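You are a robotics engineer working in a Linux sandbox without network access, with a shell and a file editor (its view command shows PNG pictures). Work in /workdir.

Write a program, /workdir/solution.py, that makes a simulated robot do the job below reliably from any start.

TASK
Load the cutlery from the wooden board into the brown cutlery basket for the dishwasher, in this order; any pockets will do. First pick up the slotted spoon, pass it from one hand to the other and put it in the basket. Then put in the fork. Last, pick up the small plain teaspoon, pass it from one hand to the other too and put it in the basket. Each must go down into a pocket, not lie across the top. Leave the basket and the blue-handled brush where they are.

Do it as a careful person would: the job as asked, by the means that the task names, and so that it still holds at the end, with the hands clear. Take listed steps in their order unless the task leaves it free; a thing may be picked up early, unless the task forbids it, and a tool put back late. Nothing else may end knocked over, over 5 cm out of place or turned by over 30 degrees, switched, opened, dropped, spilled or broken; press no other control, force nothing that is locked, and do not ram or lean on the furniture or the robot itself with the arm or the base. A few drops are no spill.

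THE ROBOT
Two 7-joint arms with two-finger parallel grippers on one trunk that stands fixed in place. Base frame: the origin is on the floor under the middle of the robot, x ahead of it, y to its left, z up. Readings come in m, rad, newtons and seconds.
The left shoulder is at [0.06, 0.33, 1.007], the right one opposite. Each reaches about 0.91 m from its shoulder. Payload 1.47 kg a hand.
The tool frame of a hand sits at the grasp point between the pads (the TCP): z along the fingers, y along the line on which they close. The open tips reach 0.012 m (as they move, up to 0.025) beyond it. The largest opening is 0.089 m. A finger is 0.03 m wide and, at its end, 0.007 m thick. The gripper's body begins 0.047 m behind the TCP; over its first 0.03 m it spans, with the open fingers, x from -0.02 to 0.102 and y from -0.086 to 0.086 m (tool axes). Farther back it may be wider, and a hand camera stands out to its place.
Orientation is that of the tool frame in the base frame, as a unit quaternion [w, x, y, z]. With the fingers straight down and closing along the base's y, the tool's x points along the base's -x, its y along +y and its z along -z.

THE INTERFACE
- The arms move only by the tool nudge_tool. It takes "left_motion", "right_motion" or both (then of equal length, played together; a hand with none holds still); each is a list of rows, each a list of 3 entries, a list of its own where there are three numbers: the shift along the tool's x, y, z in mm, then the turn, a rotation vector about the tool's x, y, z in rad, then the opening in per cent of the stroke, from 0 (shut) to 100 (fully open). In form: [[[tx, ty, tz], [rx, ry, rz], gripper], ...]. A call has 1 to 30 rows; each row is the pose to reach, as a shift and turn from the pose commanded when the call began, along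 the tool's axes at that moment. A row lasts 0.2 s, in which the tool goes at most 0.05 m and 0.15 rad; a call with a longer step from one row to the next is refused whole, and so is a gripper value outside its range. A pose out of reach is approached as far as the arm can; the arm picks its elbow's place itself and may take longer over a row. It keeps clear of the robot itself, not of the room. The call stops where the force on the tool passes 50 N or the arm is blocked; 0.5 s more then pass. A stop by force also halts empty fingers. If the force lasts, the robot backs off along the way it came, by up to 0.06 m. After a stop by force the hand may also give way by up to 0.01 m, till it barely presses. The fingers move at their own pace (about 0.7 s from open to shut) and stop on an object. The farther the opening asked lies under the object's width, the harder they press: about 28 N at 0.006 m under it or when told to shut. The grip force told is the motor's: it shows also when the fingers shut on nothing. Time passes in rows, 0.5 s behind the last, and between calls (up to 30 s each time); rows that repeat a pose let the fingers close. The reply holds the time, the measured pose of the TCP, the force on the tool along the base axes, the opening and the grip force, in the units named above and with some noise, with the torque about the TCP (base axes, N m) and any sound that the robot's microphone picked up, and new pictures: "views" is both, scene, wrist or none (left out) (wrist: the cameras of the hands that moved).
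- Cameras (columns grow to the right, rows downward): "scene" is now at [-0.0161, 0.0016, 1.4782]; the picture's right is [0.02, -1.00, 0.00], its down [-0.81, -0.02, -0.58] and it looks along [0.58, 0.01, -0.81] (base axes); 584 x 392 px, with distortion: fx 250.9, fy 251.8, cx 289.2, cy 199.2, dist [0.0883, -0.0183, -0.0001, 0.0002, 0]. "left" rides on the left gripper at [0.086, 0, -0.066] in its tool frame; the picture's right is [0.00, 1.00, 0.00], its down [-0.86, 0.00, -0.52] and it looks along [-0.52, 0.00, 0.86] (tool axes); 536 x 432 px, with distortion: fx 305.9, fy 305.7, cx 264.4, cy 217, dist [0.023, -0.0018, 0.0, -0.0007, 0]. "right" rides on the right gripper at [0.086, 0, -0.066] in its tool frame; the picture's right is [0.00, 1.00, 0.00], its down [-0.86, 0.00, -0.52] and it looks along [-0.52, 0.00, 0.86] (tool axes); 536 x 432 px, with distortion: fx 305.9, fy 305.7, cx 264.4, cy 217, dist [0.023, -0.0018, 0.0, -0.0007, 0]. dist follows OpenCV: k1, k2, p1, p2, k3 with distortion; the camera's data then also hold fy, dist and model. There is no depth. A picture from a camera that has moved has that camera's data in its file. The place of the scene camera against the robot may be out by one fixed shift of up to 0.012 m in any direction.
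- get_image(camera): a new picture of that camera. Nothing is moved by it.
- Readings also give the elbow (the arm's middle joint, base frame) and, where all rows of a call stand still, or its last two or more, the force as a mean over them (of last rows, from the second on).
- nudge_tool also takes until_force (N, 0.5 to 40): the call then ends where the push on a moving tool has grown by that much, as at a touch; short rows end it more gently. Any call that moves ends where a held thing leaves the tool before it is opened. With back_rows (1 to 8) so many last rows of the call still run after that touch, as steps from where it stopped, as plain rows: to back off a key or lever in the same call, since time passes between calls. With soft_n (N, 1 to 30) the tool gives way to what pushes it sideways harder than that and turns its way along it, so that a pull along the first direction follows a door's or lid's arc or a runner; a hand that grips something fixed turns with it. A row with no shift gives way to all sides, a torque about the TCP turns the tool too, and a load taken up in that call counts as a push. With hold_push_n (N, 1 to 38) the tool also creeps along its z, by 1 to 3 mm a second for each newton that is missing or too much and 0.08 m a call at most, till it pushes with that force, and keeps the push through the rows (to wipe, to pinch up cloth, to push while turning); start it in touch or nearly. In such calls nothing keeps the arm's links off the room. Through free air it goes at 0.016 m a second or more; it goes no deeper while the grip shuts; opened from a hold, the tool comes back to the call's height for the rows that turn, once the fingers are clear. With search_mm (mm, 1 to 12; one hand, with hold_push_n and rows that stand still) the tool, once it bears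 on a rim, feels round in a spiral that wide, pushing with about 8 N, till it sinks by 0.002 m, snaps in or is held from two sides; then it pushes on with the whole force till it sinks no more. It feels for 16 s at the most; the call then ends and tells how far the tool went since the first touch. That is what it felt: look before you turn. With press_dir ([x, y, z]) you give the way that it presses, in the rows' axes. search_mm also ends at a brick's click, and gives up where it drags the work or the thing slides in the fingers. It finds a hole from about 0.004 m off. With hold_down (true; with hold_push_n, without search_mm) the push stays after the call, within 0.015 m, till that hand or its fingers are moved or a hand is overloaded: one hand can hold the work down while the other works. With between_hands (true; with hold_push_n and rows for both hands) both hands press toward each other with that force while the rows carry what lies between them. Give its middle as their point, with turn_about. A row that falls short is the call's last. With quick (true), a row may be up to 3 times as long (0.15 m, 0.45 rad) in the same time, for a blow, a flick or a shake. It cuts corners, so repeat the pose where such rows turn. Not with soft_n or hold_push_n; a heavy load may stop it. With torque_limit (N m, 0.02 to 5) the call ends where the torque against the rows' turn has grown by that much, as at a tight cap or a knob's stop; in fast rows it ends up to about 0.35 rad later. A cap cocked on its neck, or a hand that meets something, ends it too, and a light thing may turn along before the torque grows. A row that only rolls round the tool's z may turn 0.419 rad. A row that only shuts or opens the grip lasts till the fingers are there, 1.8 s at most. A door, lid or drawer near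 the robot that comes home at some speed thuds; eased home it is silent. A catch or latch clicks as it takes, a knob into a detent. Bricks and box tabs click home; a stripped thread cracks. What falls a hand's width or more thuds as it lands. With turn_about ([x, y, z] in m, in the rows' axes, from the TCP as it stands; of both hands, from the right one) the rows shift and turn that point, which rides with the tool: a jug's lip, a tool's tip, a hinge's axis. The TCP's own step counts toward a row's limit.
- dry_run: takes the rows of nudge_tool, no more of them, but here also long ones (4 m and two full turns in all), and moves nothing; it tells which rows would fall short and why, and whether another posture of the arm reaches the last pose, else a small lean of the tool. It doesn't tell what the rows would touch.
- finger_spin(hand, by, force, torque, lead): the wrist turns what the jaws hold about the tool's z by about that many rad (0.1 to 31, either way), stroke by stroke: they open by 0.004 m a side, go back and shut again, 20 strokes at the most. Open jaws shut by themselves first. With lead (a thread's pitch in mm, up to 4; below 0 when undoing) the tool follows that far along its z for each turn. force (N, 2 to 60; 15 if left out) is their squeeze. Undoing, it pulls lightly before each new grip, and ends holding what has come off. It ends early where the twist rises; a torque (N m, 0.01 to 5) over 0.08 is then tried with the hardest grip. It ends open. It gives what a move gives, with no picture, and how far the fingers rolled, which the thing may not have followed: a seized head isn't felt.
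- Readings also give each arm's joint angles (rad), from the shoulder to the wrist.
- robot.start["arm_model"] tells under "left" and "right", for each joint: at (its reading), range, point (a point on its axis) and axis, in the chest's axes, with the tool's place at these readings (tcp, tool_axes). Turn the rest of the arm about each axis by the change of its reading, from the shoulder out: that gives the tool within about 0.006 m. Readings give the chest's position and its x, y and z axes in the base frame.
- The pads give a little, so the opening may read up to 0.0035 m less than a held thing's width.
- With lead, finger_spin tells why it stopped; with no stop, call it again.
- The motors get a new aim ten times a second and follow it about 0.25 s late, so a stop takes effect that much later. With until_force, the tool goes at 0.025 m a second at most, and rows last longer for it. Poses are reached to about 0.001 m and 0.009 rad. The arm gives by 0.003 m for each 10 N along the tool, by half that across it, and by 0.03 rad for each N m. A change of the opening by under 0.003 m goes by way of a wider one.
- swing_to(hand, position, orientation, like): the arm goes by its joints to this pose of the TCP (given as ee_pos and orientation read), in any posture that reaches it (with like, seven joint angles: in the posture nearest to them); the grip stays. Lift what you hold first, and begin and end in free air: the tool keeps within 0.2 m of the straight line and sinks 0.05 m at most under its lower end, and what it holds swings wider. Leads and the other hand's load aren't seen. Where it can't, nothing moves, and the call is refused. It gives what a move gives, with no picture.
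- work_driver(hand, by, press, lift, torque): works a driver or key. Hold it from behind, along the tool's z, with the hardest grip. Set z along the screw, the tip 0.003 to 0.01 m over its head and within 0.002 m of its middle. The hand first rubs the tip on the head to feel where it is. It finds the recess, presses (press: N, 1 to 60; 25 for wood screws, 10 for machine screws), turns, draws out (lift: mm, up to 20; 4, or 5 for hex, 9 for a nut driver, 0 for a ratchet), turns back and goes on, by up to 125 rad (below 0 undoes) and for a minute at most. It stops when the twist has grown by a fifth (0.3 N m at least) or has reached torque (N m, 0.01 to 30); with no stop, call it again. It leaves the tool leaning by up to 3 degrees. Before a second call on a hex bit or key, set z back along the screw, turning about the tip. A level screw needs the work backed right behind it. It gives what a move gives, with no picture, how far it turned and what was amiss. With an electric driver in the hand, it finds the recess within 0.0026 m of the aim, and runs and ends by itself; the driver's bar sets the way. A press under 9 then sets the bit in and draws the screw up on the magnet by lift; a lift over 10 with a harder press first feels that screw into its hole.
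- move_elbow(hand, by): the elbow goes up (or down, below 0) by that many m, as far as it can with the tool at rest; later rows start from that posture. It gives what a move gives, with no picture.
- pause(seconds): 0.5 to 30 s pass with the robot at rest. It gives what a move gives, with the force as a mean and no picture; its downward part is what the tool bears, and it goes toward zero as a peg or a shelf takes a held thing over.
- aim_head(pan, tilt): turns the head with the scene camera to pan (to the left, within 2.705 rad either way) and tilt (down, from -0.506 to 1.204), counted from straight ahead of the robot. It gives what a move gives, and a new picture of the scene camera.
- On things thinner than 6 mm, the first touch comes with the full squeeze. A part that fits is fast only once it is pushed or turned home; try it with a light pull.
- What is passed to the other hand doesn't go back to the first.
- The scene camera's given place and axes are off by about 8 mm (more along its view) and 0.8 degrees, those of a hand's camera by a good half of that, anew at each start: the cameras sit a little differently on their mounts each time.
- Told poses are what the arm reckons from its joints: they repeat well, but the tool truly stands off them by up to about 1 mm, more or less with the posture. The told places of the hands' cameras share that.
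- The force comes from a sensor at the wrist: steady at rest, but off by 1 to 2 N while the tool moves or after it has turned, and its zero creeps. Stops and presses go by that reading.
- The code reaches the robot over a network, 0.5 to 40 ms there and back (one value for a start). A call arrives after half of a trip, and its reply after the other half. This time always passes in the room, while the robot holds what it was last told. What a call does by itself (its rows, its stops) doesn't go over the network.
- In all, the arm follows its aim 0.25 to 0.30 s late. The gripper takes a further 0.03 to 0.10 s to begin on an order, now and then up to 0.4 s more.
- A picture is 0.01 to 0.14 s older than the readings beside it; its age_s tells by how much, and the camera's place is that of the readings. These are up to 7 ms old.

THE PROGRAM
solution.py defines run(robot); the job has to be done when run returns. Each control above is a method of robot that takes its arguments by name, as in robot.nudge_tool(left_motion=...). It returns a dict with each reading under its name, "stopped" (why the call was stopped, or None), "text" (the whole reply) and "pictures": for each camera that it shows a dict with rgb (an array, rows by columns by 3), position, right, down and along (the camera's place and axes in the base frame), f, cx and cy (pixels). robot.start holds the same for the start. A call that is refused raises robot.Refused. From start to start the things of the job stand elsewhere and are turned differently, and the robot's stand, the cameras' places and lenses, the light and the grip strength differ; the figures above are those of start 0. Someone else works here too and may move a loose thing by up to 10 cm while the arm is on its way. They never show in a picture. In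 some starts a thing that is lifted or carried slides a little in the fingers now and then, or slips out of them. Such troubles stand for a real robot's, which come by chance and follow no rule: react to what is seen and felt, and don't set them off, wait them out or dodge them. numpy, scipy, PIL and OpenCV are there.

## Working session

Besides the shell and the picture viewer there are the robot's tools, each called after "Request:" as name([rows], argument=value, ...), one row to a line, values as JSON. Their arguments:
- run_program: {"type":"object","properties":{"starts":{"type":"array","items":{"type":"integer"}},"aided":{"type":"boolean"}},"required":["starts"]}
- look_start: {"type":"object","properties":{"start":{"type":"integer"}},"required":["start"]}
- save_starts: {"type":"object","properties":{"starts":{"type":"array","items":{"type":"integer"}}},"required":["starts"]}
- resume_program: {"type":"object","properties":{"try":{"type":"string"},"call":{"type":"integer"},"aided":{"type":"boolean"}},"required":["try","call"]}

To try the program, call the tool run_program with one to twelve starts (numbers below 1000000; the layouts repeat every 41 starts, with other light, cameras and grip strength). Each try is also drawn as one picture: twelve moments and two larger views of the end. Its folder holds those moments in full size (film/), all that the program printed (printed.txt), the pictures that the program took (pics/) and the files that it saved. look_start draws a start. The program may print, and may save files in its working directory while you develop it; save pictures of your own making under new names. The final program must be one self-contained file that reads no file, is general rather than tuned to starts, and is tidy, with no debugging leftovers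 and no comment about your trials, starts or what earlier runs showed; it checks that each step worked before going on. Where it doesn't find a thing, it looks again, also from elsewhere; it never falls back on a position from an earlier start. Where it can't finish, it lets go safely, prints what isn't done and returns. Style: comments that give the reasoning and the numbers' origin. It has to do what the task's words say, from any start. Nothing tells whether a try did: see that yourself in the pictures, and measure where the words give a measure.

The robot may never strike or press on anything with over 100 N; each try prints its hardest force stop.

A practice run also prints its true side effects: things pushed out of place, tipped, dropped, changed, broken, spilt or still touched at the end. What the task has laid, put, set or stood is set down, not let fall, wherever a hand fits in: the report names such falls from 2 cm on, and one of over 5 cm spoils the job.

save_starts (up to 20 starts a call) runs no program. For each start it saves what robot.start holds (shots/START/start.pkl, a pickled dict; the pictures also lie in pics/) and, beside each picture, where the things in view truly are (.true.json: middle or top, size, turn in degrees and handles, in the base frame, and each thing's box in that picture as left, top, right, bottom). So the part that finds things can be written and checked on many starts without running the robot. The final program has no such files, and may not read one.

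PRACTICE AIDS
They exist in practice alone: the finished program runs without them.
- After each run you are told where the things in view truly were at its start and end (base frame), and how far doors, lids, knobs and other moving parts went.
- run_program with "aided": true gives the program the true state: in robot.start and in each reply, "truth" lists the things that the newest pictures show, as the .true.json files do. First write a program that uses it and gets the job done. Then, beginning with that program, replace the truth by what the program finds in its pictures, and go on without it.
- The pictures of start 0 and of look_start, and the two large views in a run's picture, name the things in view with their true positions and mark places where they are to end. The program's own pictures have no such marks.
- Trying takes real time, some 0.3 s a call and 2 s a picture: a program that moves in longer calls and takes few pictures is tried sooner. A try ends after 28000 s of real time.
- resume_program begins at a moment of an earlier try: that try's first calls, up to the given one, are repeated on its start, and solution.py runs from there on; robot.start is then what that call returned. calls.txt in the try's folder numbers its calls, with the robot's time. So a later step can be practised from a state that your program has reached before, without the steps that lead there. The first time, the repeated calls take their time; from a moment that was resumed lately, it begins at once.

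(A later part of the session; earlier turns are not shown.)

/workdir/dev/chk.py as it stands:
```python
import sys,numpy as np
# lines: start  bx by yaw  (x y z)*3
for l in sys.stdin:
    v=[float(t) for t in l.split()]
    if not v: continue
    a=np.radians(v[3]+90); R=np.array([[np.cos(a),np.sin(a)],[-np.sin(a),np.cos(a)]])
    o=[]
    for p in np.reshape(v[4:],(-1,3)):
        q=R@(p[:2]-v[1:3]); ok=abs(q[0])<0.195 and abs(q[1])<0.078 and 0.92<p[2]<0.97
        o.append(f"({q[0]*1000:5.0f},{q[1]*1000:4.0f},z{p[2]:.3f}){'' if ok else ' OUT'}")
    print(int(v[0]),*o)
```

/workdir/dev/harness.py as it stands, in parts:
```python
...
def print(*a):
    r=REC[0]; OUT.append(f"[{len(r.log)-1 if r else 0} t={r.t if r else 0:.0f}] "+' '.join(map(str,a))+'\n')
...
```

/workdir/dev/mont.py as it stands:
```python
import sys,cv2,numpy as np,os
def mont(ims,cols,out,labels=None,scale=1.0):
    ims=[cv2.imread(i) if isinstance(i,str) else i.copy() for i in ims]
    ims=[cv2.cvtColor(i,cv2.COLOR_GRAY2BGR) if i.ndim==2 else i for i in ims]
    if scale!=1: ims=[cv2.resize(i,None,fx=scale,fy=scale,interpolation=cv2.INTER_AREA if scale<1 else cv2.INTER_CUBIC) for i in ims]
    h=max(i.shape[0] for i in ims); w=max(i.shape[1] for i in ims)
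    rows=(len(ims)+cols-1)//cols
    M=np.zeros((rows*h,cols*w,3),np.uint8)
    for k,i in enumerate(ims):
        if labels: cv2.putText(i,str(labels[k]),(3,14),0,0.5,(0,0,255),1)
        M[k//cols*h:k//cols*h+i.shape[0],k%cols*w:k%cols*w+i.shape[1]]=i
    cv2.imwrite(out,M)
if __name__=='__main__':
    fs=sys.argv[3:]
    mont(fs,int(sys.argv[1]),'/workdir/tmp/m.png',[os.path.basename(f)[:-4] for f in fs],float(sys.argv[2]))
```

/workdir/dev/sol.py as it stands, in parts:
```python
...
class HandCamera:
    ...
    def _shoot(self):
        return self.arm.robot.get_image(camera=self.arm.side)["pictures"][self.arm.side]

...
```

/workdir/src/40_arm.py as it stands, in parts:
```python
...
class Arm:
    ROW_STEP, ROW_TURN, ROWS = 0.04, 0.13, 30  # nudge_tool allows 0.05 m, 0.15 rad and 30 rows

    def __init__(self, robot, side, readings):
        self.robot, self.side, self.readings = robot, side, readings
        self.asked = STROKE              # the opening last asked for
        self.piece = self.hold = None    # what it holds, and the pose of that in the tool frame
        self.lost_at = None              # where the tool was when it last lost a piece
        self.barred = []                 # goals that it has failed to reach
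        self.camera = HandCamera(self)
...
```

Request:
run_program(starts=[4100,4104,4105,4112,4117,4120,4123,4127,4131,4136,4138,4140])

```text
start 4100: the program ran to its end; ended at 276 s after 152 calls; force stops 0; side effects: none; picture: runs/047_start4100/film.png
truly, at the start (base frame, m): slotted spoon middle [0.456, -0.289, 0.89], turned -34.0 degrees; cutlery basket middle [0.55, 0.15, 0.934], turned 145.0 degrees; fork middle [0.441, -0.189, 0.89], turned 0.0 degrees; teaspoon middle [0.57, -0.409, 0.887], turned 0.0 degrees
truly, at the end (base frame, m): slotted spoon middle [0.573, 0.205, 0.966], turned -178.0 degrees; cutlery basket middle [0.55, 0.15, 0.934], turned 145.0 degrees; fork middle [0.499, 0.011, 0.935], turned 88.0 degrees; teaspoon middle [0.439, 0.077, 0.936], turned -69.0 degrees
truly, parts that move: right bench cupboard door turns from 0 (shut) to 108 (open) degrees: 0 at the start, 0 to 0 on the way, 0 at the end; top bench drawer unit drawer slides from 0 (shut) to 475 (open) mm: 0 at the start, 0 to 0 on the way, 0 at the end
slotted spoon: in the basket
fork: in the basket
teaspoon: in the basket

start 4104: the program ran to its end; ended at 265 s after 150 calls; force stops 0; side effects: none; picture: runs/047_start4104/film.png
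truly, at the start (base frame, m): slotted spoon middle [0.49, 0.024, 0.89], turned 0.0 degrees; cutlery basket middle [0.486, 0.518, 0.934], turned 169.0 degrees; fork middle [0.525, 0.099, 0.89], turned 169.0 degrees; teaspoon middle [0.57, -0.096, 0.887], turned 0.0 degrees
truly, at the end (base frame, m): slotted spoon middle [0.519, 0.552, 0.949], turned 57.0 degrees; cutlery basket middle [0.486, 0.518, 0.934], turned 169.0 degrees; fork middle [0.473, 0.573, 0.958], turned -12.0 degrees; teaspoon middle [0.486, 0.344, 0.938], turned 78.0 degrees
truly, parts that move: top bench drawer unit drawer slides from 0 (shut) to 475 (open) mm: 0 at the start, 0 to 0 on the way, 0 at the end; second bench drawer unit drawer slides from 0 (shut) to 475 (open) mm: 0 at the start, 0 to 0 on the way, 0 at the end; left bench cupboard door turns from 0 (shut) to 108 (open) degrees: 0 at the start, 0 to 0 on the way, 0 at the end
slotted spoon: in the basket
fork: in the basket
teaspoon: in the basket

start 4105: the program ran to its end; ended at 357 s after 200 calls; force stops 0; side effects: none; picture: runs/047_start4105/film.png
truly, at the start (base frame, m): slotted spoon middle [0.655, 0.046, 0.89], turned 176.0 degrees; cutlery basket middle [0.641, 0.602, 0.934], turned -67.0 degrees; fork middle [0.57, 0.202, 0.89], turned 127.0 degrees; teaspoon middle [0.62, -0.024, 0.887], turned 0.0 degrees
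truly, at the end (base frame, m): slotted spoon middle [0.597, 0.556, 0.949], turned 3.0 degrees; cutlery basket middle [0.641, 0.602, 0.934], turned -67.0 degrees; fork middle [0.587, 0.618, 0.938], turned -7.0 degrees; teaspoon middle [0.528, 0.509, 0.933], turned -159.0 degrees
truly, parts that move: top bench drawer unit drawer slides from 0 (shut) to 475 (open) mm: 0 at the start, 0 to 0 on the way, 0 at the end; second bench drawer unit drawer slides from 0 (shut) to 475 (open) mm: 0 at the start, 0 to 0 on the way, 0 at the end; belt switch turns from 0 (shut) to 50 (open) degrees: 0 at the start, 0 to 0 on the way, 0 at the end; green wash button slides from 0 (shut) to 4 (open) mm: -0 at the start, -0 to -0 on the way, -0 at the end; red stop button slides from 0 (shut) to 4 (open) mm: -0 at the start, -0 to -0 on the way, -0 at the end; main switch turns from 0 (shut) to 90 (open) degrees: 0 at the start, 0 to 0 on the way, 0 at the end; left bench cupboard door turns from 0 (shut) to 108 (open) degrees: 0 at the start, 0 to 0 on the way, 0 at the end
slotted spoon: in the basket
fork: in the basket
teaspoon: it slipped out of the left hand
teaspoon: it lay awkwardly, and has been laid down anew
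teaspoon: in the basket

start 4112: the program ran to its end; ended at 510 s after 290 calls; force stops 0; side effects: none; picture: runs/047_start4112/film.png
truly, at the start (base frame, m): slotted spoon middle [0.589, -0.048, 0.89], turned 178.0 degrees; cutlery basket middle [0.581, 0.311, 0.934], turned -85.0 degrees; fork middle [0.461, -0.033, 0.89], turned 93.0 degrees; teaspoon middle [0.567, -0.22, 0.887], turned 0.0 degrees
truly, at the end (base frame, m): slotted spoon middle [0.547, 0.277, 0.95], turned -133.0 degrees; cutlery basket middle [0.581, 0.311, 0.934], turned -85.0 degrees; fork middle [0.525, 0.329, 0.958], turned -85.0 degrees; teaspoon middle [0.416, 0.354, 0.932], turned -27.0 degrees
truly, parts that move: left bench cupboard door turns from 0 (shut) to 108 (open) degrees: 0 at the start, 0 to 0 on the way, 0 at the end; top bench drawer unit drawer slides from 0 (shut) to 475 (open) mm: 0 at the start, 0 to 0 on the way, 0 at the end; second bench drawer unit drawer slides from 0 (shut) to 475 (open) mm: 0 at the start, 0 to 0 on the way, 0 at the end; right bench cupboard door turns from 0 (shut) to 108 (open) degrees: 0 at the start, 0 to 0 on the way, 0 at the end
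slotted spoon: it slipped out of the right hand
slotted spoon: it slipped out of the right hand
slotted spoon: in the basket
fork: it slipped out of the left hand
fork: it slipped out of the left hand
fork: it slipped out of the left hand
fork: in the basket
teaspoon: in the basket

start 4117: the program ran to its end; ended at 828 s after 479 calls; force stops 0; side effects: none; picture: runs/047_start4117/film.png
truly, at the start (base frame, m): slotted spoon middle [0.559, -0.055, 0.89], turned 33.0 degrees; cutlery basket middle [0.676, 0.23, 0.934], turned -90.0 degrees; fork middle [0.532, 0.099, 0.89], turned 175.0 degrees; teaspoon middle [0.666, -0.17, 0.887], turned 0.0 degrees
truly, at the end (base frame, m): slotted spoon middle [0.598, 0.294, 0.959], turned -27.0 degrees; cutlery basket middle [0.676, 0.23, 0.934], turned -90.0 degrees; fork middle [0.634, 0.223, 0.954], turned 71.0 degrees; teaspoon middle [0.566, 0.205, 0.944], turned -151.0 degrees
truly, parts that move: right bench cupboard door turns from 0 (shut) to 108 (open) degrees: 0 at the start, 0 to 0 on the way, 0 at the end; top bench drawer unit drawer slides from 0 (shut) to 475 (open) mm: 0 at the start, 0 to 0 on the way, 0 at the end; red stop button slides from 0 (shut) to 4 (open) mm: -0 at the start, -0 to -0 on the way, -0 at the end; green wash button slides from 0 (shut) to 4 (open) mm: -0 at the start, -0 to -0 on the way, -0 at the end; belt switch turns from 0 (shut) to 50 (open) degrees: 0 at the start, 0 to 0 on the way, 0 at the end; main switch turns from 0 (shut) to 90 (open) degrees: 0 at the start, 0 to 0 on the way, 0 at the end; left bench cupboard door turns from 0 (shut) to 108 (open) degrees: 0 at the start, 0 to 0 on the way, 0 at the end; second bench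 drawer unit drawer slides from 0 (shut) to 475 (open) mm: 0 at the start, 0 to 0 on the way, 0 at the end
slotted spoon: it slipped out of the left hand
slotted spoon: not confirmed; lost over the basket and not seen on the counter
fork: it slipped out of the right hand
fork: it slipped out of the right hand
fork: it slipped out of the right hand
fork: it slipped out of the right hand
fork: it slipped out of the right hand
fork: it slipped out of the right hand
fork: not confirmed; lost over the basket and not seen on the counter
teaspoon: it slipped out of the left hand
teaspoon: it lay awkwardly, and has been laid down anew
teaspoon: it slipped out of the left hand
teaspoon: not confirmed; lost over the basket and not seen on the counter

start 4120: the program ran to its end; ended at 226 s after 128 calls; force stops 0; side effects: none; picture: runs/047_start4120/film.png
truly, at the start (base frame, m): slotted spoon middle [0.582, -0.115, 0.89], turned -2.0 degrees; cutlery basket middle [0.618, 0.221, 0.934], turned 90.0 degrees; fork middle [0.514, -0.041, 0.89], turned -177.0 degrees; teaspoon middle [0.62, -0.281, 0.887], turned 0.0 degrees
truly, at the end (base frame, m): slotted spoon middle [0.542, 0.162, 0.958], turned 57.0 degrees; cutlery basket middle [0.618, 0.221, 0.934], turned 90.0 degrees; fork middle [0.568, 0.243, 0.959], turned -90.0 degrees; teaspoon middle [0.454, 0.277, 0.934], turned -29.0 degrees
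truly, parts that move: left bench cupboard door turns from 0 (shut) to 108 (open) degrees: 0 at the start, 0 to 0 on the way, 0 at the end; top bench drawer unit drawer slides from 0 (shut) to 475 (open) mm: 0 at the start, 0 to 0 on the way, 0 at the end; right bench cupboard door turns from 0 (shut) to 108 (open) degrees: 0 at the start, 0 to 0 on the way, 0 at the end
slotted spoon: in the basket
fork: in the basket
teaspoon: in the basket

start 4123: the program ran to its end; ended at 441 s after 265 calls; force stops 0; side effects: slotted spoon was let fall 4 cm into its place; picture: runs/047_start4123/film.png
truly, at the start (base frame, m): slotted spoon middle [0.616, 0.135, 0.89], turned 180.0 degrees; cutlery basket middle [0.539, 0.507, 0.934], turned 131.0 degrees; fork middle [0.387, 0.101, 0.89], turned -87.0 degrees; teaspoon middle [0.57, -0.043, 0.887], turned 0.0 degrees
truly, at the end (base frame, m): slotted spoon middle [0.572, 0.447, 0.961], turned -164.0 degrees; cutlery basket middle [0.539, 0.507, 0.934], turned 131.0 degrees; fork middle [0.495, 0.48, 0.954], turned -48.0 degrees; teaspoon middle [0.637, 0.635, 0.926], turned 177.0 degrees
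truly, parts that move: top bench drawer unit drawer slides from 0 (shut) to 475 (open) mm: 0 at the start, 0 to 0 on the way, 0 at the end; second bench drawer unit drawer slides from 0 (shut) to 475 (open) mm: 0 at the start, 0 to 0 on the way, 0 at the end; left bench cupboard door turns from 0 (shut) to 108 (open) degrees: 0 at the start, 0 to 0 on the way, 0 at the end; main switch turns from 0 (shut) to 90 (open) degrees: 0 at the start, 0 to 0 on the way, 0 at the end; belt switch turns from 0 (shut) to 50 (open) degrees: 0 at the start, 0 to 0 on the way, 0 at the end; green wash button slides from 0 (shut) to 4 (open) mm: -0 at the start, -0 to -0 on the way, -0 at the end; red stop button slides from 0 (shut) to 4 (open) mm: -0 at the start, -0 to -0 on the way, -0 at the end
slotted spoon: it slipped out of the right hand
slotted spoon: in the basket
fork: it slipped out of the left hand
fork: it is not where it was
fork: it is not where it was
fork: in the basket
teaspoon: it slipped out of the left hand
teaspoon: not confirmed; lost over the basket and not seen on the counter

start 4127: the program ran to its end; ended at 225 s after 128 calls; force stops 0; side effects: none; picture: runs/047_start4127/film.png
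truly, at the start (base frame, m): slotted spoon middle [0.47, -0.255, 0.89], turned -92.0 degrees; cutlery basket middle [0.606, 0.354, 0.934], turned -104.0 degrees; fork middle [0.636, 0.119, 0.89], turned 168.0 degrees; teaspoon middle [0.62, -0.141, 0.887], turned 0.0 degrees; large wooden board middle [0.64, -0.131, 0.874], turned -90.0 degrees
truly, at the end (base frame, m): slotted spoon middle [0.562, 0.413, 0.947], turned -46.0 degrees; cutlery basket middle [0.606, 0.354, 0.934], turned -104.0 degrees; fork middle [0.548, 0.345, 0.959], turned 76.0 degrees; teaspoon middle [0.727, 0.29, 0.938], turned -11.0 degrees
truly, parts that move: top bench drawer unit drawer slides from 0 (shut) to 475 (open) mm: 0 at the start, 0 to 0 on the way, 0 at the end; right bench cupboard door turns from 0 (shut) to 108 (open) degrees: 0 at the start, 0 to 0 on the way, 0 at the end; second bench drawer unit drawer slides from 0 (shut) to 475 (open) mm: 0 at the start, 0 to 0 on the way, 0 at the end; belt switch turns from 0 (shut) to 50 (open) degrees: 0 at the start, 0 to 0 on the way, 0 at the end
slotted spoon: in the basket
fork: in the basket
teaspoon: in the basket

start 4131: the program ran to its end; ended at 348 s after 196 calls; force stops 0; side effects: none; picture: runs/047_start4131/film.png
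truly, at the start (base frame, m): slotted spoon middle [0.647, -0.044, 0.89], turned 0.0 degrees; cutlery basket middle [0.589, 0.336, 0.934], turned -96.0 degrees; fork middle [0.577, 0.111, 0.89], turned -105.0 degrees; teaspoon middle [0.62, -0.115, 0.887], turned 0.0 degrees; large wooden board middle [0.64, -0.105, 0.874], turned -90.0 degrees; dish brush middle [0.64, -0.235, 0.9], turned 0.0 degrees
truly, at the end (base frame, m): slotted spoon middle [0.626, 0.303, 0.948], turned -32.0 degrees; cutlery basket middle [0.589, 0.336, 0.934], turned -96.0 degrees; fork middle [0.662, 0.353, 0.954], turned -48.0 degrees; teaspoon middle [0.523, 0.4, 0.934], turned -35.0 degrees
truly, parts that move: top bench drawer unit drawer slides from 0 (shut) to 475 (open) mm: 0 at the start, 0 to 0 on the way, 0 at the end; left bench cupboard door turns from 0 (shut) to 108 (open) degrees: 0 at the start, 0 to 0 on the way, 0 at the end; green wash button slides from 0 (shut) to 4 (open) mm: -0 at the start, -0 to -0 on the way, -0 at the end; belt switch turns from 0 (shut) to 50 (open) degrees: 0 at the start, 0 to 0 on the way, 0 at the end; main switch turns from 0 (shut) to 90 (open) degrees: 0 at the start, 0 to 0 on the way, 0 at the end; red stop button slides from 0 (shut) to 4 (open) mm: -0 at the start, -0 to -0 on the way, -0 at the end; second bench drawer unit drawer slides from 0 (shut) to 475 (open) mm: 0 at the start, 0 to 0 on the way, 0 at the end
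slotted spoon: it slipped out of the right hand
slotted spoon: it slipped out of the left hand
slotted spoon: not confirmed; lost over the basket and not seen on the counter
fork: in the basket
teaspoon: in the basket

start 4136: the program ran to its end; ended at 249 s after 147 calls; force stops 0; side effects: none; picture: runs/047_start4136/film.png
truly, at the start (base frame, m): slotted spoon middle [0.504, -0.085, 0.89], turned 4.0 degrees; cutlery basket middle [0.595, 0.305, 0.934], turned -83.0 degrees; fork middle [0.449, 0.057, 0.89], turned -38.0 degrees; teaspoon middle [0.602, -0.17, 0.887], turned 0.0 degrees
truly, at the end (base frame, m): slotted spoon middle [0.573, 0.246, 0.953], turned 152.0 degrees; cutlery basket middle [0.595, 0.305, 0.934], turned -83.0 degrees; fork middle [0.539, 0.319, 0.959], turned -82.0 degrees; teaspoon middle [0.712, 0.376, 0.934], turned -24.0 degrees
truly, parts that move: left bench cupboard door turns from 0 (shut) to 108 (open) degrees: 0 at the start, 0 to 0 on the way, 0 at the end; top bench drawer unit drawer slides from 0 (shut) to 475 (open) mm: 0 at the start, 0 to 0 on the way, 0 at the end; second bench drawer unit drawer slides from 0 (shut) to 475 (open) mm: 0 at the start, 0 to 0 on the way, 0 at the end; red stop button slides from 0 (shut) to 4 (open) mm: -0 at the start, -0 to -0 on the way, -0 at the end; green wash button slides from 0 (shut) to 4 (open) mm: -0 at the start, -0 to -0 on the way, -0 at the end; belt switch turns from 0 (shut) to 50 (open) degrees: 0 at the start, 0 to 0 on the way, 0 at the end; main switch turns from 0 (shut) to 90 (open) degrees: 0 at the start, 0 to 0 on the way, 0 at the end
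slotted spoon: in the basket
fork: in the basket
teaspoon: in the basket

start 4138: the program ran to its end; ended at 226 s after 128 calls; force stops 0; side effects: none; picture: runs/047_start4138/film.png
truly, at the start (base frame, m): slotted spoon middle [0.569, -0.199, 0.89], turned -82.0 degrees; cutlery basket middle [0.682, 0.314, 0.934], turned -92.0 degrees; fork middle [0.646, 0.005, 0.89], turned -141.0 degrees; teaspoon middle [0.704, -0.22, 0.887], turned 0.0 degrees
truly, at the end (base frame, m): slotted spoon middle [0.623, 0.287, 0.948], turned -27.0 degrees; cutlery basket middle [0.682, 0.314, 0.934], turned -92.0 degrees; fork middle [0.632, 0.356, 0.935], turned -47.0 degrees; teaspoon middle [0.519, 0.376, 0.934], turned -33.0 degrees
truly, parts that move: right bench cupboard door turns from 0 (shut) to 108 (open) degrees: 0 at the start, 0 to 0 on the way, 0 at the end; left bench cupboard door turns from 0 (shut) to 108 (open) degrees: 0 at the start, 0 to 0 on the way, 0 at the end; top bench drawer unit drawer slides from 0 (shut) to 475 (open) mm: 0 at the start, 0 to 0 on the way, 0 at the end; second bench drawer unit drawer slides from 0 (shut) to 475 (open) mm: 0 at the start, 0 to 0 on the way, 0 at the end
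slotted spoon: in the basket
fork: in the basket
teaspoon: in the basket

start 4140: the program ran to its end; ended at 298 s after 158 calls; force stops 0; side effects: none; picture: runs/047_start4140/film.png
truly, at the start (base frame, m): slotted spoon middle [0.684, -0.157, 0.89], turned 129.0 degrees; cutlery basket middle [0.671, 0.258, 0.934], turned -27.0 degrees; fork middle [0.689, -0.03, 0.89], turned -174.0 degrees; teaspoon middle [0.67, -0.306, 0.887], turned 0.0 degrees
truly, at the end (base frame, m): slotted spoon middle [0.639, 0.112, 0.949], turned 58.0 degrees; cutlery basket middle [0.671, 0.258, 0.934], turned -27.0 degrees; fork middle [0.718, 0.398, 0.959], turned -27.0 degrees; teaspoon middle [0.613, 0.254, 0.933], turned -68.0 degrees
truly, parts that move: left bench cupboard door turns from 0 (shut) to 108 (open) degrees: 0 at the start, 0 to 0 on the way, 0 at the end; top bench drawer unit drawer slides from 0 (shut) to 475 (open) mm: 0 at the start, 0 to 0 on the way, 0 at the end; red stop button slides from 0 (shut) to 4 (open) mm: -0 at the start, -0 to -0 on the way, -0 at the end; belt switch turns from 0 (shut) to 50 (open) degrees: 0 at the start, 0 to 0 on the way, 0 at the end; second bench drawer unit drawer slides from 0 (shut) to 475 (open) mm: 0 at the start, 0 to 0 on the way, 0 at the end; main switch turns from 0 (shut) to 90 (open) degrees: 0 at the start, 0 to 0 on the way, 0 at the end; right bench cupboard door turns from 0 (shut) to 108 (open) degrees: 0 at the start, 0 to 0 on the way, 0 at the end
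slotted spoon: it slipped out of the left hand
slotted spoon: in the basket
fork: in the basket
teaspoon: in the basket
```

```bash
cd /workdir; python3 dev/chk.py <<'E'
4100 .55 .15 145 .573 .205 .966 .499 .011 .935 .439 .077 .936
4104 .486 .518 169 .519 .552 .949 .473 .573 .958 .486 .344 .938
4105 .641 .602 -67 .597 .556 .949 .587 .618 .938 .528 .509 .933
4112 .581 .311 -85 .547 .277 .95 .525 .329 .958 .416 .354 .932
4117 .676 .23 -90 .598 .294 .959 .634 .223 .954 .566 .205 .944
4120 .618 .221 90 .542 .162 .958 .568 .243 .959 .454 .277 .934
4123 .539 .507 131 .572 .447 .961 .495 .48 .954 .637 .635 .926
4127 .606 .354 -104 .562 .413 .947 .548 .345 .959 .727 .29 .938
4131 .589 .336 -96 .626 .303 .948 .662 .353 .954 .523 .4 .934
4136 .595 .305 -83 .573 .246 .953 .539 .319 .959 .712 .376 .934
4138 .682 .314 -92 .623 .287 .948 .632 .356 .935 .519 .376 .934
4140 .671 .258 -27 .639 .112 .949 .718 .398 .959 .613 .254 .933
E
ls runs/047_start4117/pics | grep png | tail -9 | tr '\n' ' '; echo; ls runs/047_start4123/pics | grep png | head -24 | tr '\n' ' '; sed -n 38,95p runs/047_start4123/calls.txt | sed 's/nudge_tool/N/;s/dry_run/d/;s/get_image/IMG/;s/ s / /' | tr '\n' ';'
```

```text
4100 (  -58, -13,z0.966) (  143,  38,z0.935) (  123, -49,z0.936)
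4104 (  -40,  26,z0.949) (  -52, -23,z0.958) (  171,  33,z0.938)
4105 (  -58, -25,z0.949) (  -43,  36,z0.938) ( -140, -41,z0.933)
4112 (  -37, -31,z0.950) (  -54,  23,z0.958) ( -161,  57,z0.932)
4117 (  -78,  64,z0.959) (  -42,  -7,z0.954) ( -110, -25,z0.944)
4120 (   76,  59,z0.958) (   50, -22,z0.959) (  164, -56,z0.934)
4123 (   14,  67,z0.961) (   51,  -8,z0.954) ( -158, -32,z0.926)
4127 (  -57,  47,z0.947) (  -54, -23,z0.959) (  133, -33,z0.938)
4131 (   40, -29,z0.948) (   71,  25,z0.954) (  -72,  57,z0.934)
4136 (  -29, -56,z0.953) (  -54,  21,z0.959) (  125,  56,z0.934)
4138 (  -58, -29,z0.948) (  -51,  40,z0.935) ( -165,  56,z0.934)
4140 ( -145, -38,z0.949) (  146,  22,z0.959) (  -30,  50,z0.933)
496_left.png 501_right.png 506_left.png 509_left.png 514_right.png 520_left.png 523_left.png 526_left.png 529_left.png 
000_left.png 000_right.png 000_scene.png 001_left.png 002_right.png 009_scene.png 012_right.png 016_right.png 022_left.png 025_left.png 029_left.png 036_right.png 039_right.png 043_right.png 062_left.png 069_right.png 072_right.png 076_right.png 080_right.png 083_right.png 108_scene.png 116_left.png 120_left.png 123_left.png 38 64.6 N;39 66.1 N;40 66.5 d;41 73.8 N;42 77.4 N;43 78.5 N;44 79.5 N;45 79.7 d;46 86.0 N;47 86.1 d;48 89.9 N;49 89.9 IMG;50 92.8 d;51 96.6 N;52 96.7 d;53 102.1 N;54 102.1 IMG;55 102.3 d;56 104.0 N;57 104.0 IMG;58 107.7 d;59 112.2 N;60 112.2 IMG;61 112.3 d;62 114.9 N;63 114.9 IMG;64 118.0 d;65 120.5 N;66 120.5 IMG;67 122.7 N;68 124.5 N;69 126.2 N;70 127.3 N;71 127.4 d;72 130.2 N;73 130.2 d;74 134.1 N;75 137.1 N;76 139.1 N;77 140.2 N;78 141.2 N;79 141.4 d;80 146.2 N;81 147.3 move_elbow;82 147.5 d;83 152.4 N;84 152.6 d;85 155.7 N;86 155.7 IMG;87 161.3 N;88 164.6 N;89 166.0 N;90 166.9 N;91 167.0 d;92 170.2 N;93 170.2 IMG;94 173.0 d;95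 176.5 N;
```

View /workdir/runs/047_start4123/film.png

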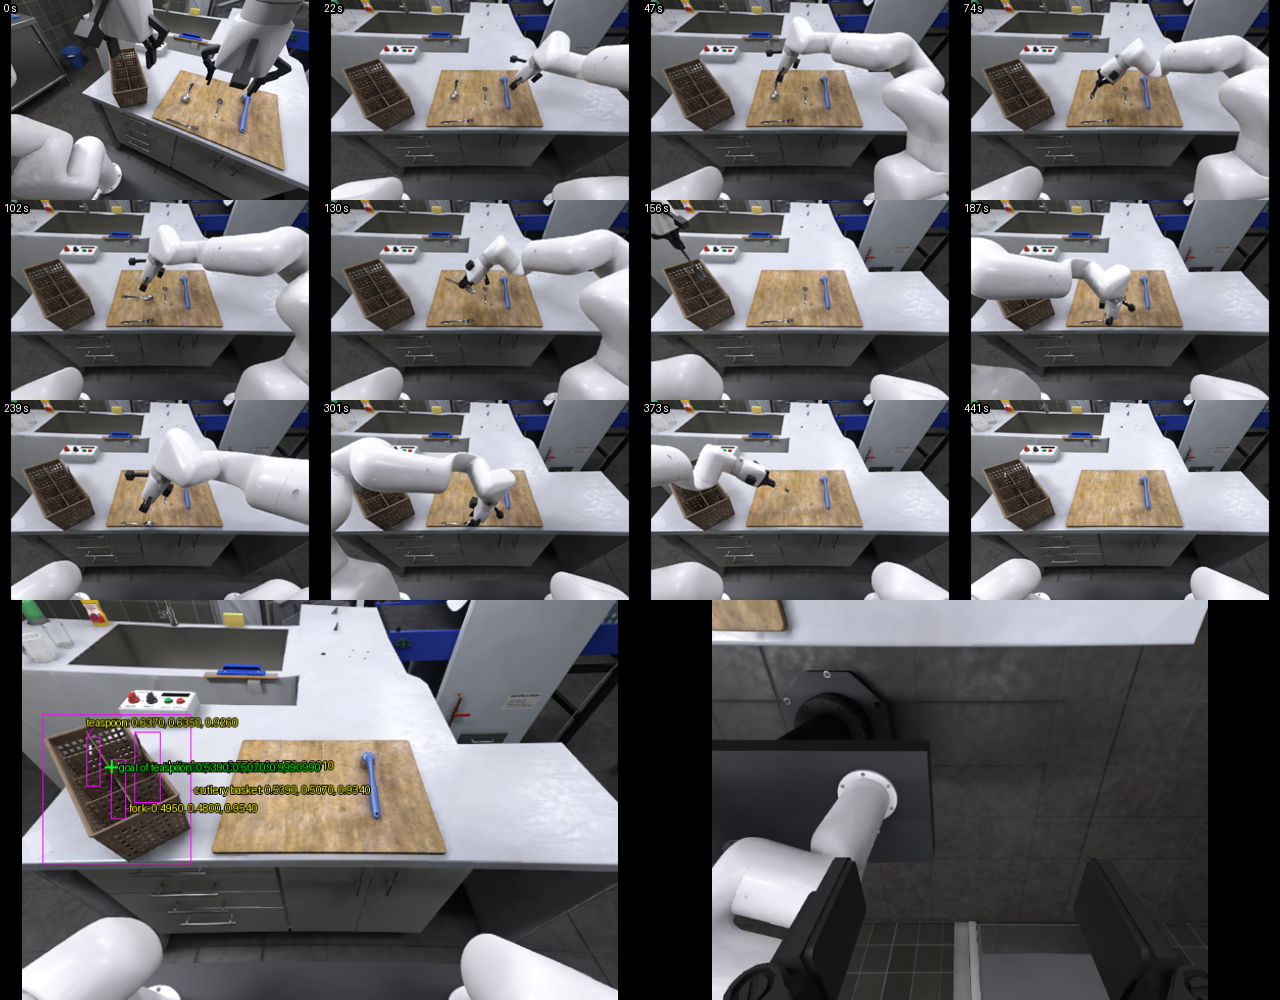

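```bash
cd /workdir; cp solution.py dev/final_v3.py; python3 dev/mont.py 2 1.0 runs/047_start4117/pics/523_left.png runs/047_start4117/pics/529_left.png; cat > solution.py <<'E'
def run(robot):
    s = robot.start
    print(s["t"], s["stopped"], s["right_ee_pos"], s["right_grip_width"])
E
```

```text
(no output)
```

Request:
resume_program(try="047_start4123", call=46)

```text
start 4123: the program ran to its end; ended at 86 s after 0 calls; force stops 0; side effects: none; picture: runs/048_start4123/film.png
truly, at the start (base frame, m): slotted spoon middle [0.616, 0.135, 0.89], turned 180.0 degrees; cutlery basket middle [0.539, 0.507, 0.934], turned 131.0 degrees; fork middle [0.387, 0.101, 0.89], turned -87.0 degrees; teaspoon middle [0.57, -0.043, 0.887], turned 0.0 degrees
truly, at the end (base frame, m): slotted spoon middle [0.549, 0.115, 0.89], turned -96.0 degrees; cutlery basket middle [0.539, 0.507, 0.934], turned 131.0 degrees; fork middle [0.387, 0.101, 0.89], turned -87.0 degrees; teaspoon middle [0.57, -0.043, 0.887], turned 0.0 degrees
truly, parts that move: top bench drawer unit drawer slides from 0 (shut) to 475 (open) mm: 0 at the start, 0 to 0 on the way, 0 at the end; second bench drawer unit drawer slides from 0 (shut) to 475 (open) mm: 0 at the start, 0 to 0 on the way, 0 at the end
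86.0 None [0.2812, -0.5309, 1.208] 0.0179
```

View /workdir/tmp/m.png

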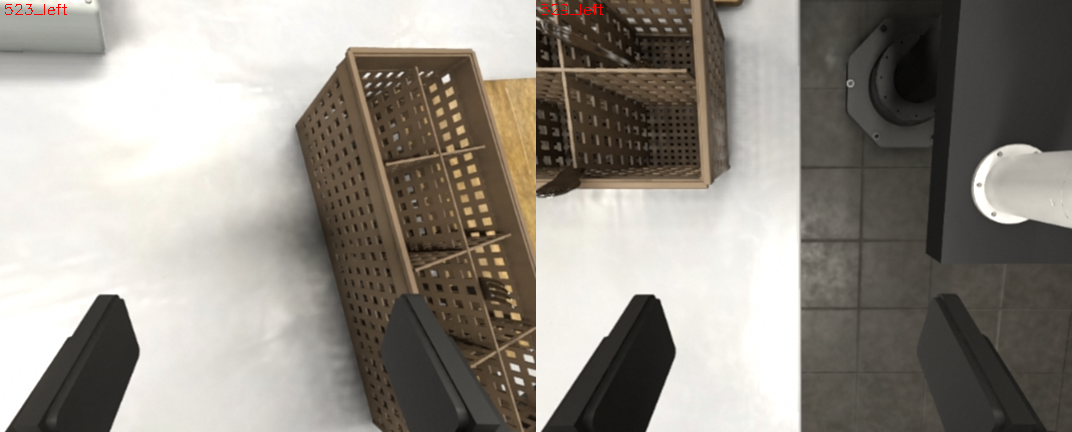

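```bash
cd /workdir; cat > solution.py <<'E'
def run(robot):
    s = robot.start
    print(s["t"], s["stopped"], s["left_ee_pos"], s["left_orientation"], s["left_grip_width"], s["left_wrist_force"])
    robot.get_image(camera="left")
E
```

```text
(no output)
```

Request:
resume_program(try="047_start4123", call=88)

```text
start 4123: the program ran to its end; ended at 164 s after 1 calls; force stops 0; side effects: slotted spoon was let fall 4 cm into its place; picture: runs/049_start4123/film.png
truly, at the start (base frame, m): slotted spoon middle [0.616, 0.135, 0.89], turned 180.0 degrees; cutlery basket middle [0.539, 0.507, 0.934], turned 131.0 degrees; fork middle [0.387, 0.101, 0.89], turned -87.0 degrees; teaspoon middle [0.57, -0.043, 0.887], turned 0.0 degrees
truly, at the end (base frame, m): slotted spoon middle [0.549, 0.128, 0.89], turned -96.0 degrees; cutlery basket middle [0.539, 0.507, 0.934], turned 131.0 degrees; fork middle [0.387, 0.101, 0.89], turned -87.0 degrees; teaspoon middle [0.57, -0.043, 0.887], turned 0.0 degrees; top bench drawer unit drawer middle [0.618, 0.4, 0.744], slid to 0.0 (shut 0.0, open 0.475); second bench drawer unit drawer middle [0.618, 0.4, 0.609], slid to 0.0 (shut 0.0, open 0.475); red stop button middle [0.959, 0.487, 0.936], slid to -0.0 (shut 0.0, open 0.004)
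truly, parts that move: top bench drawer unit drawer slides from 0 (shut) to 475 (open) mm: 0 at the start, 0 to 0 on the way, 0 at the end; second bench drawer unit drawer slides from 0 (shut) to 475 (open) mm: 0 at the start, 0 to 0 on the way, 0 at the end; red stop button slides from 0 (shut) to 4 (open) mm: -0 at the start, -0 to -0 on the way, -0 at the end
163.6 None [0.5252, 0.4461, 1.038] [0.014, -0.579, 0.815, -0.02] 0.0 [0.0, 0.0, -0.2]
```

```bash
cd /workdir; cp dev/final_v3.py solution.py; cmp solution.py runs/047_start4140/solution.py && echo "identical to the tested file"; python3 -c "import solution"; rm -rf __pycache__; grep -c "slipped out" runs/047_*/printed.txt | grep -v ":0"; cat runs/047_*/printed.txt | grep -c "slipped out"; cat runs/047_*/printed.txt | grep -c "not confirmed"; tail -12 solution.py
```

```text
identical to the tested file
runs/047_start4105/printed.txt:1
runs/047_start4112/printed.txt:5
runs/047_start4117/printed.txt:9
runs/047_start4123/printed.txt:3
runs/047_start4131/printed.txt:2
runs/047_start4140/printed.txt:1
21
5


def run(robot):
    job = Job(robot)
    try:
        going = job.persist("looking round", job.survey)
        while going and job.to_do:
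            going = job.persist(job.to_do[0].name, job.load_next)
    finally:
        job.persist("withdrawing", job.withdraw)
        if job.to_do:
            print("Not done: loading the", ", the ".join(piece.name for piece in job.to_do))
```

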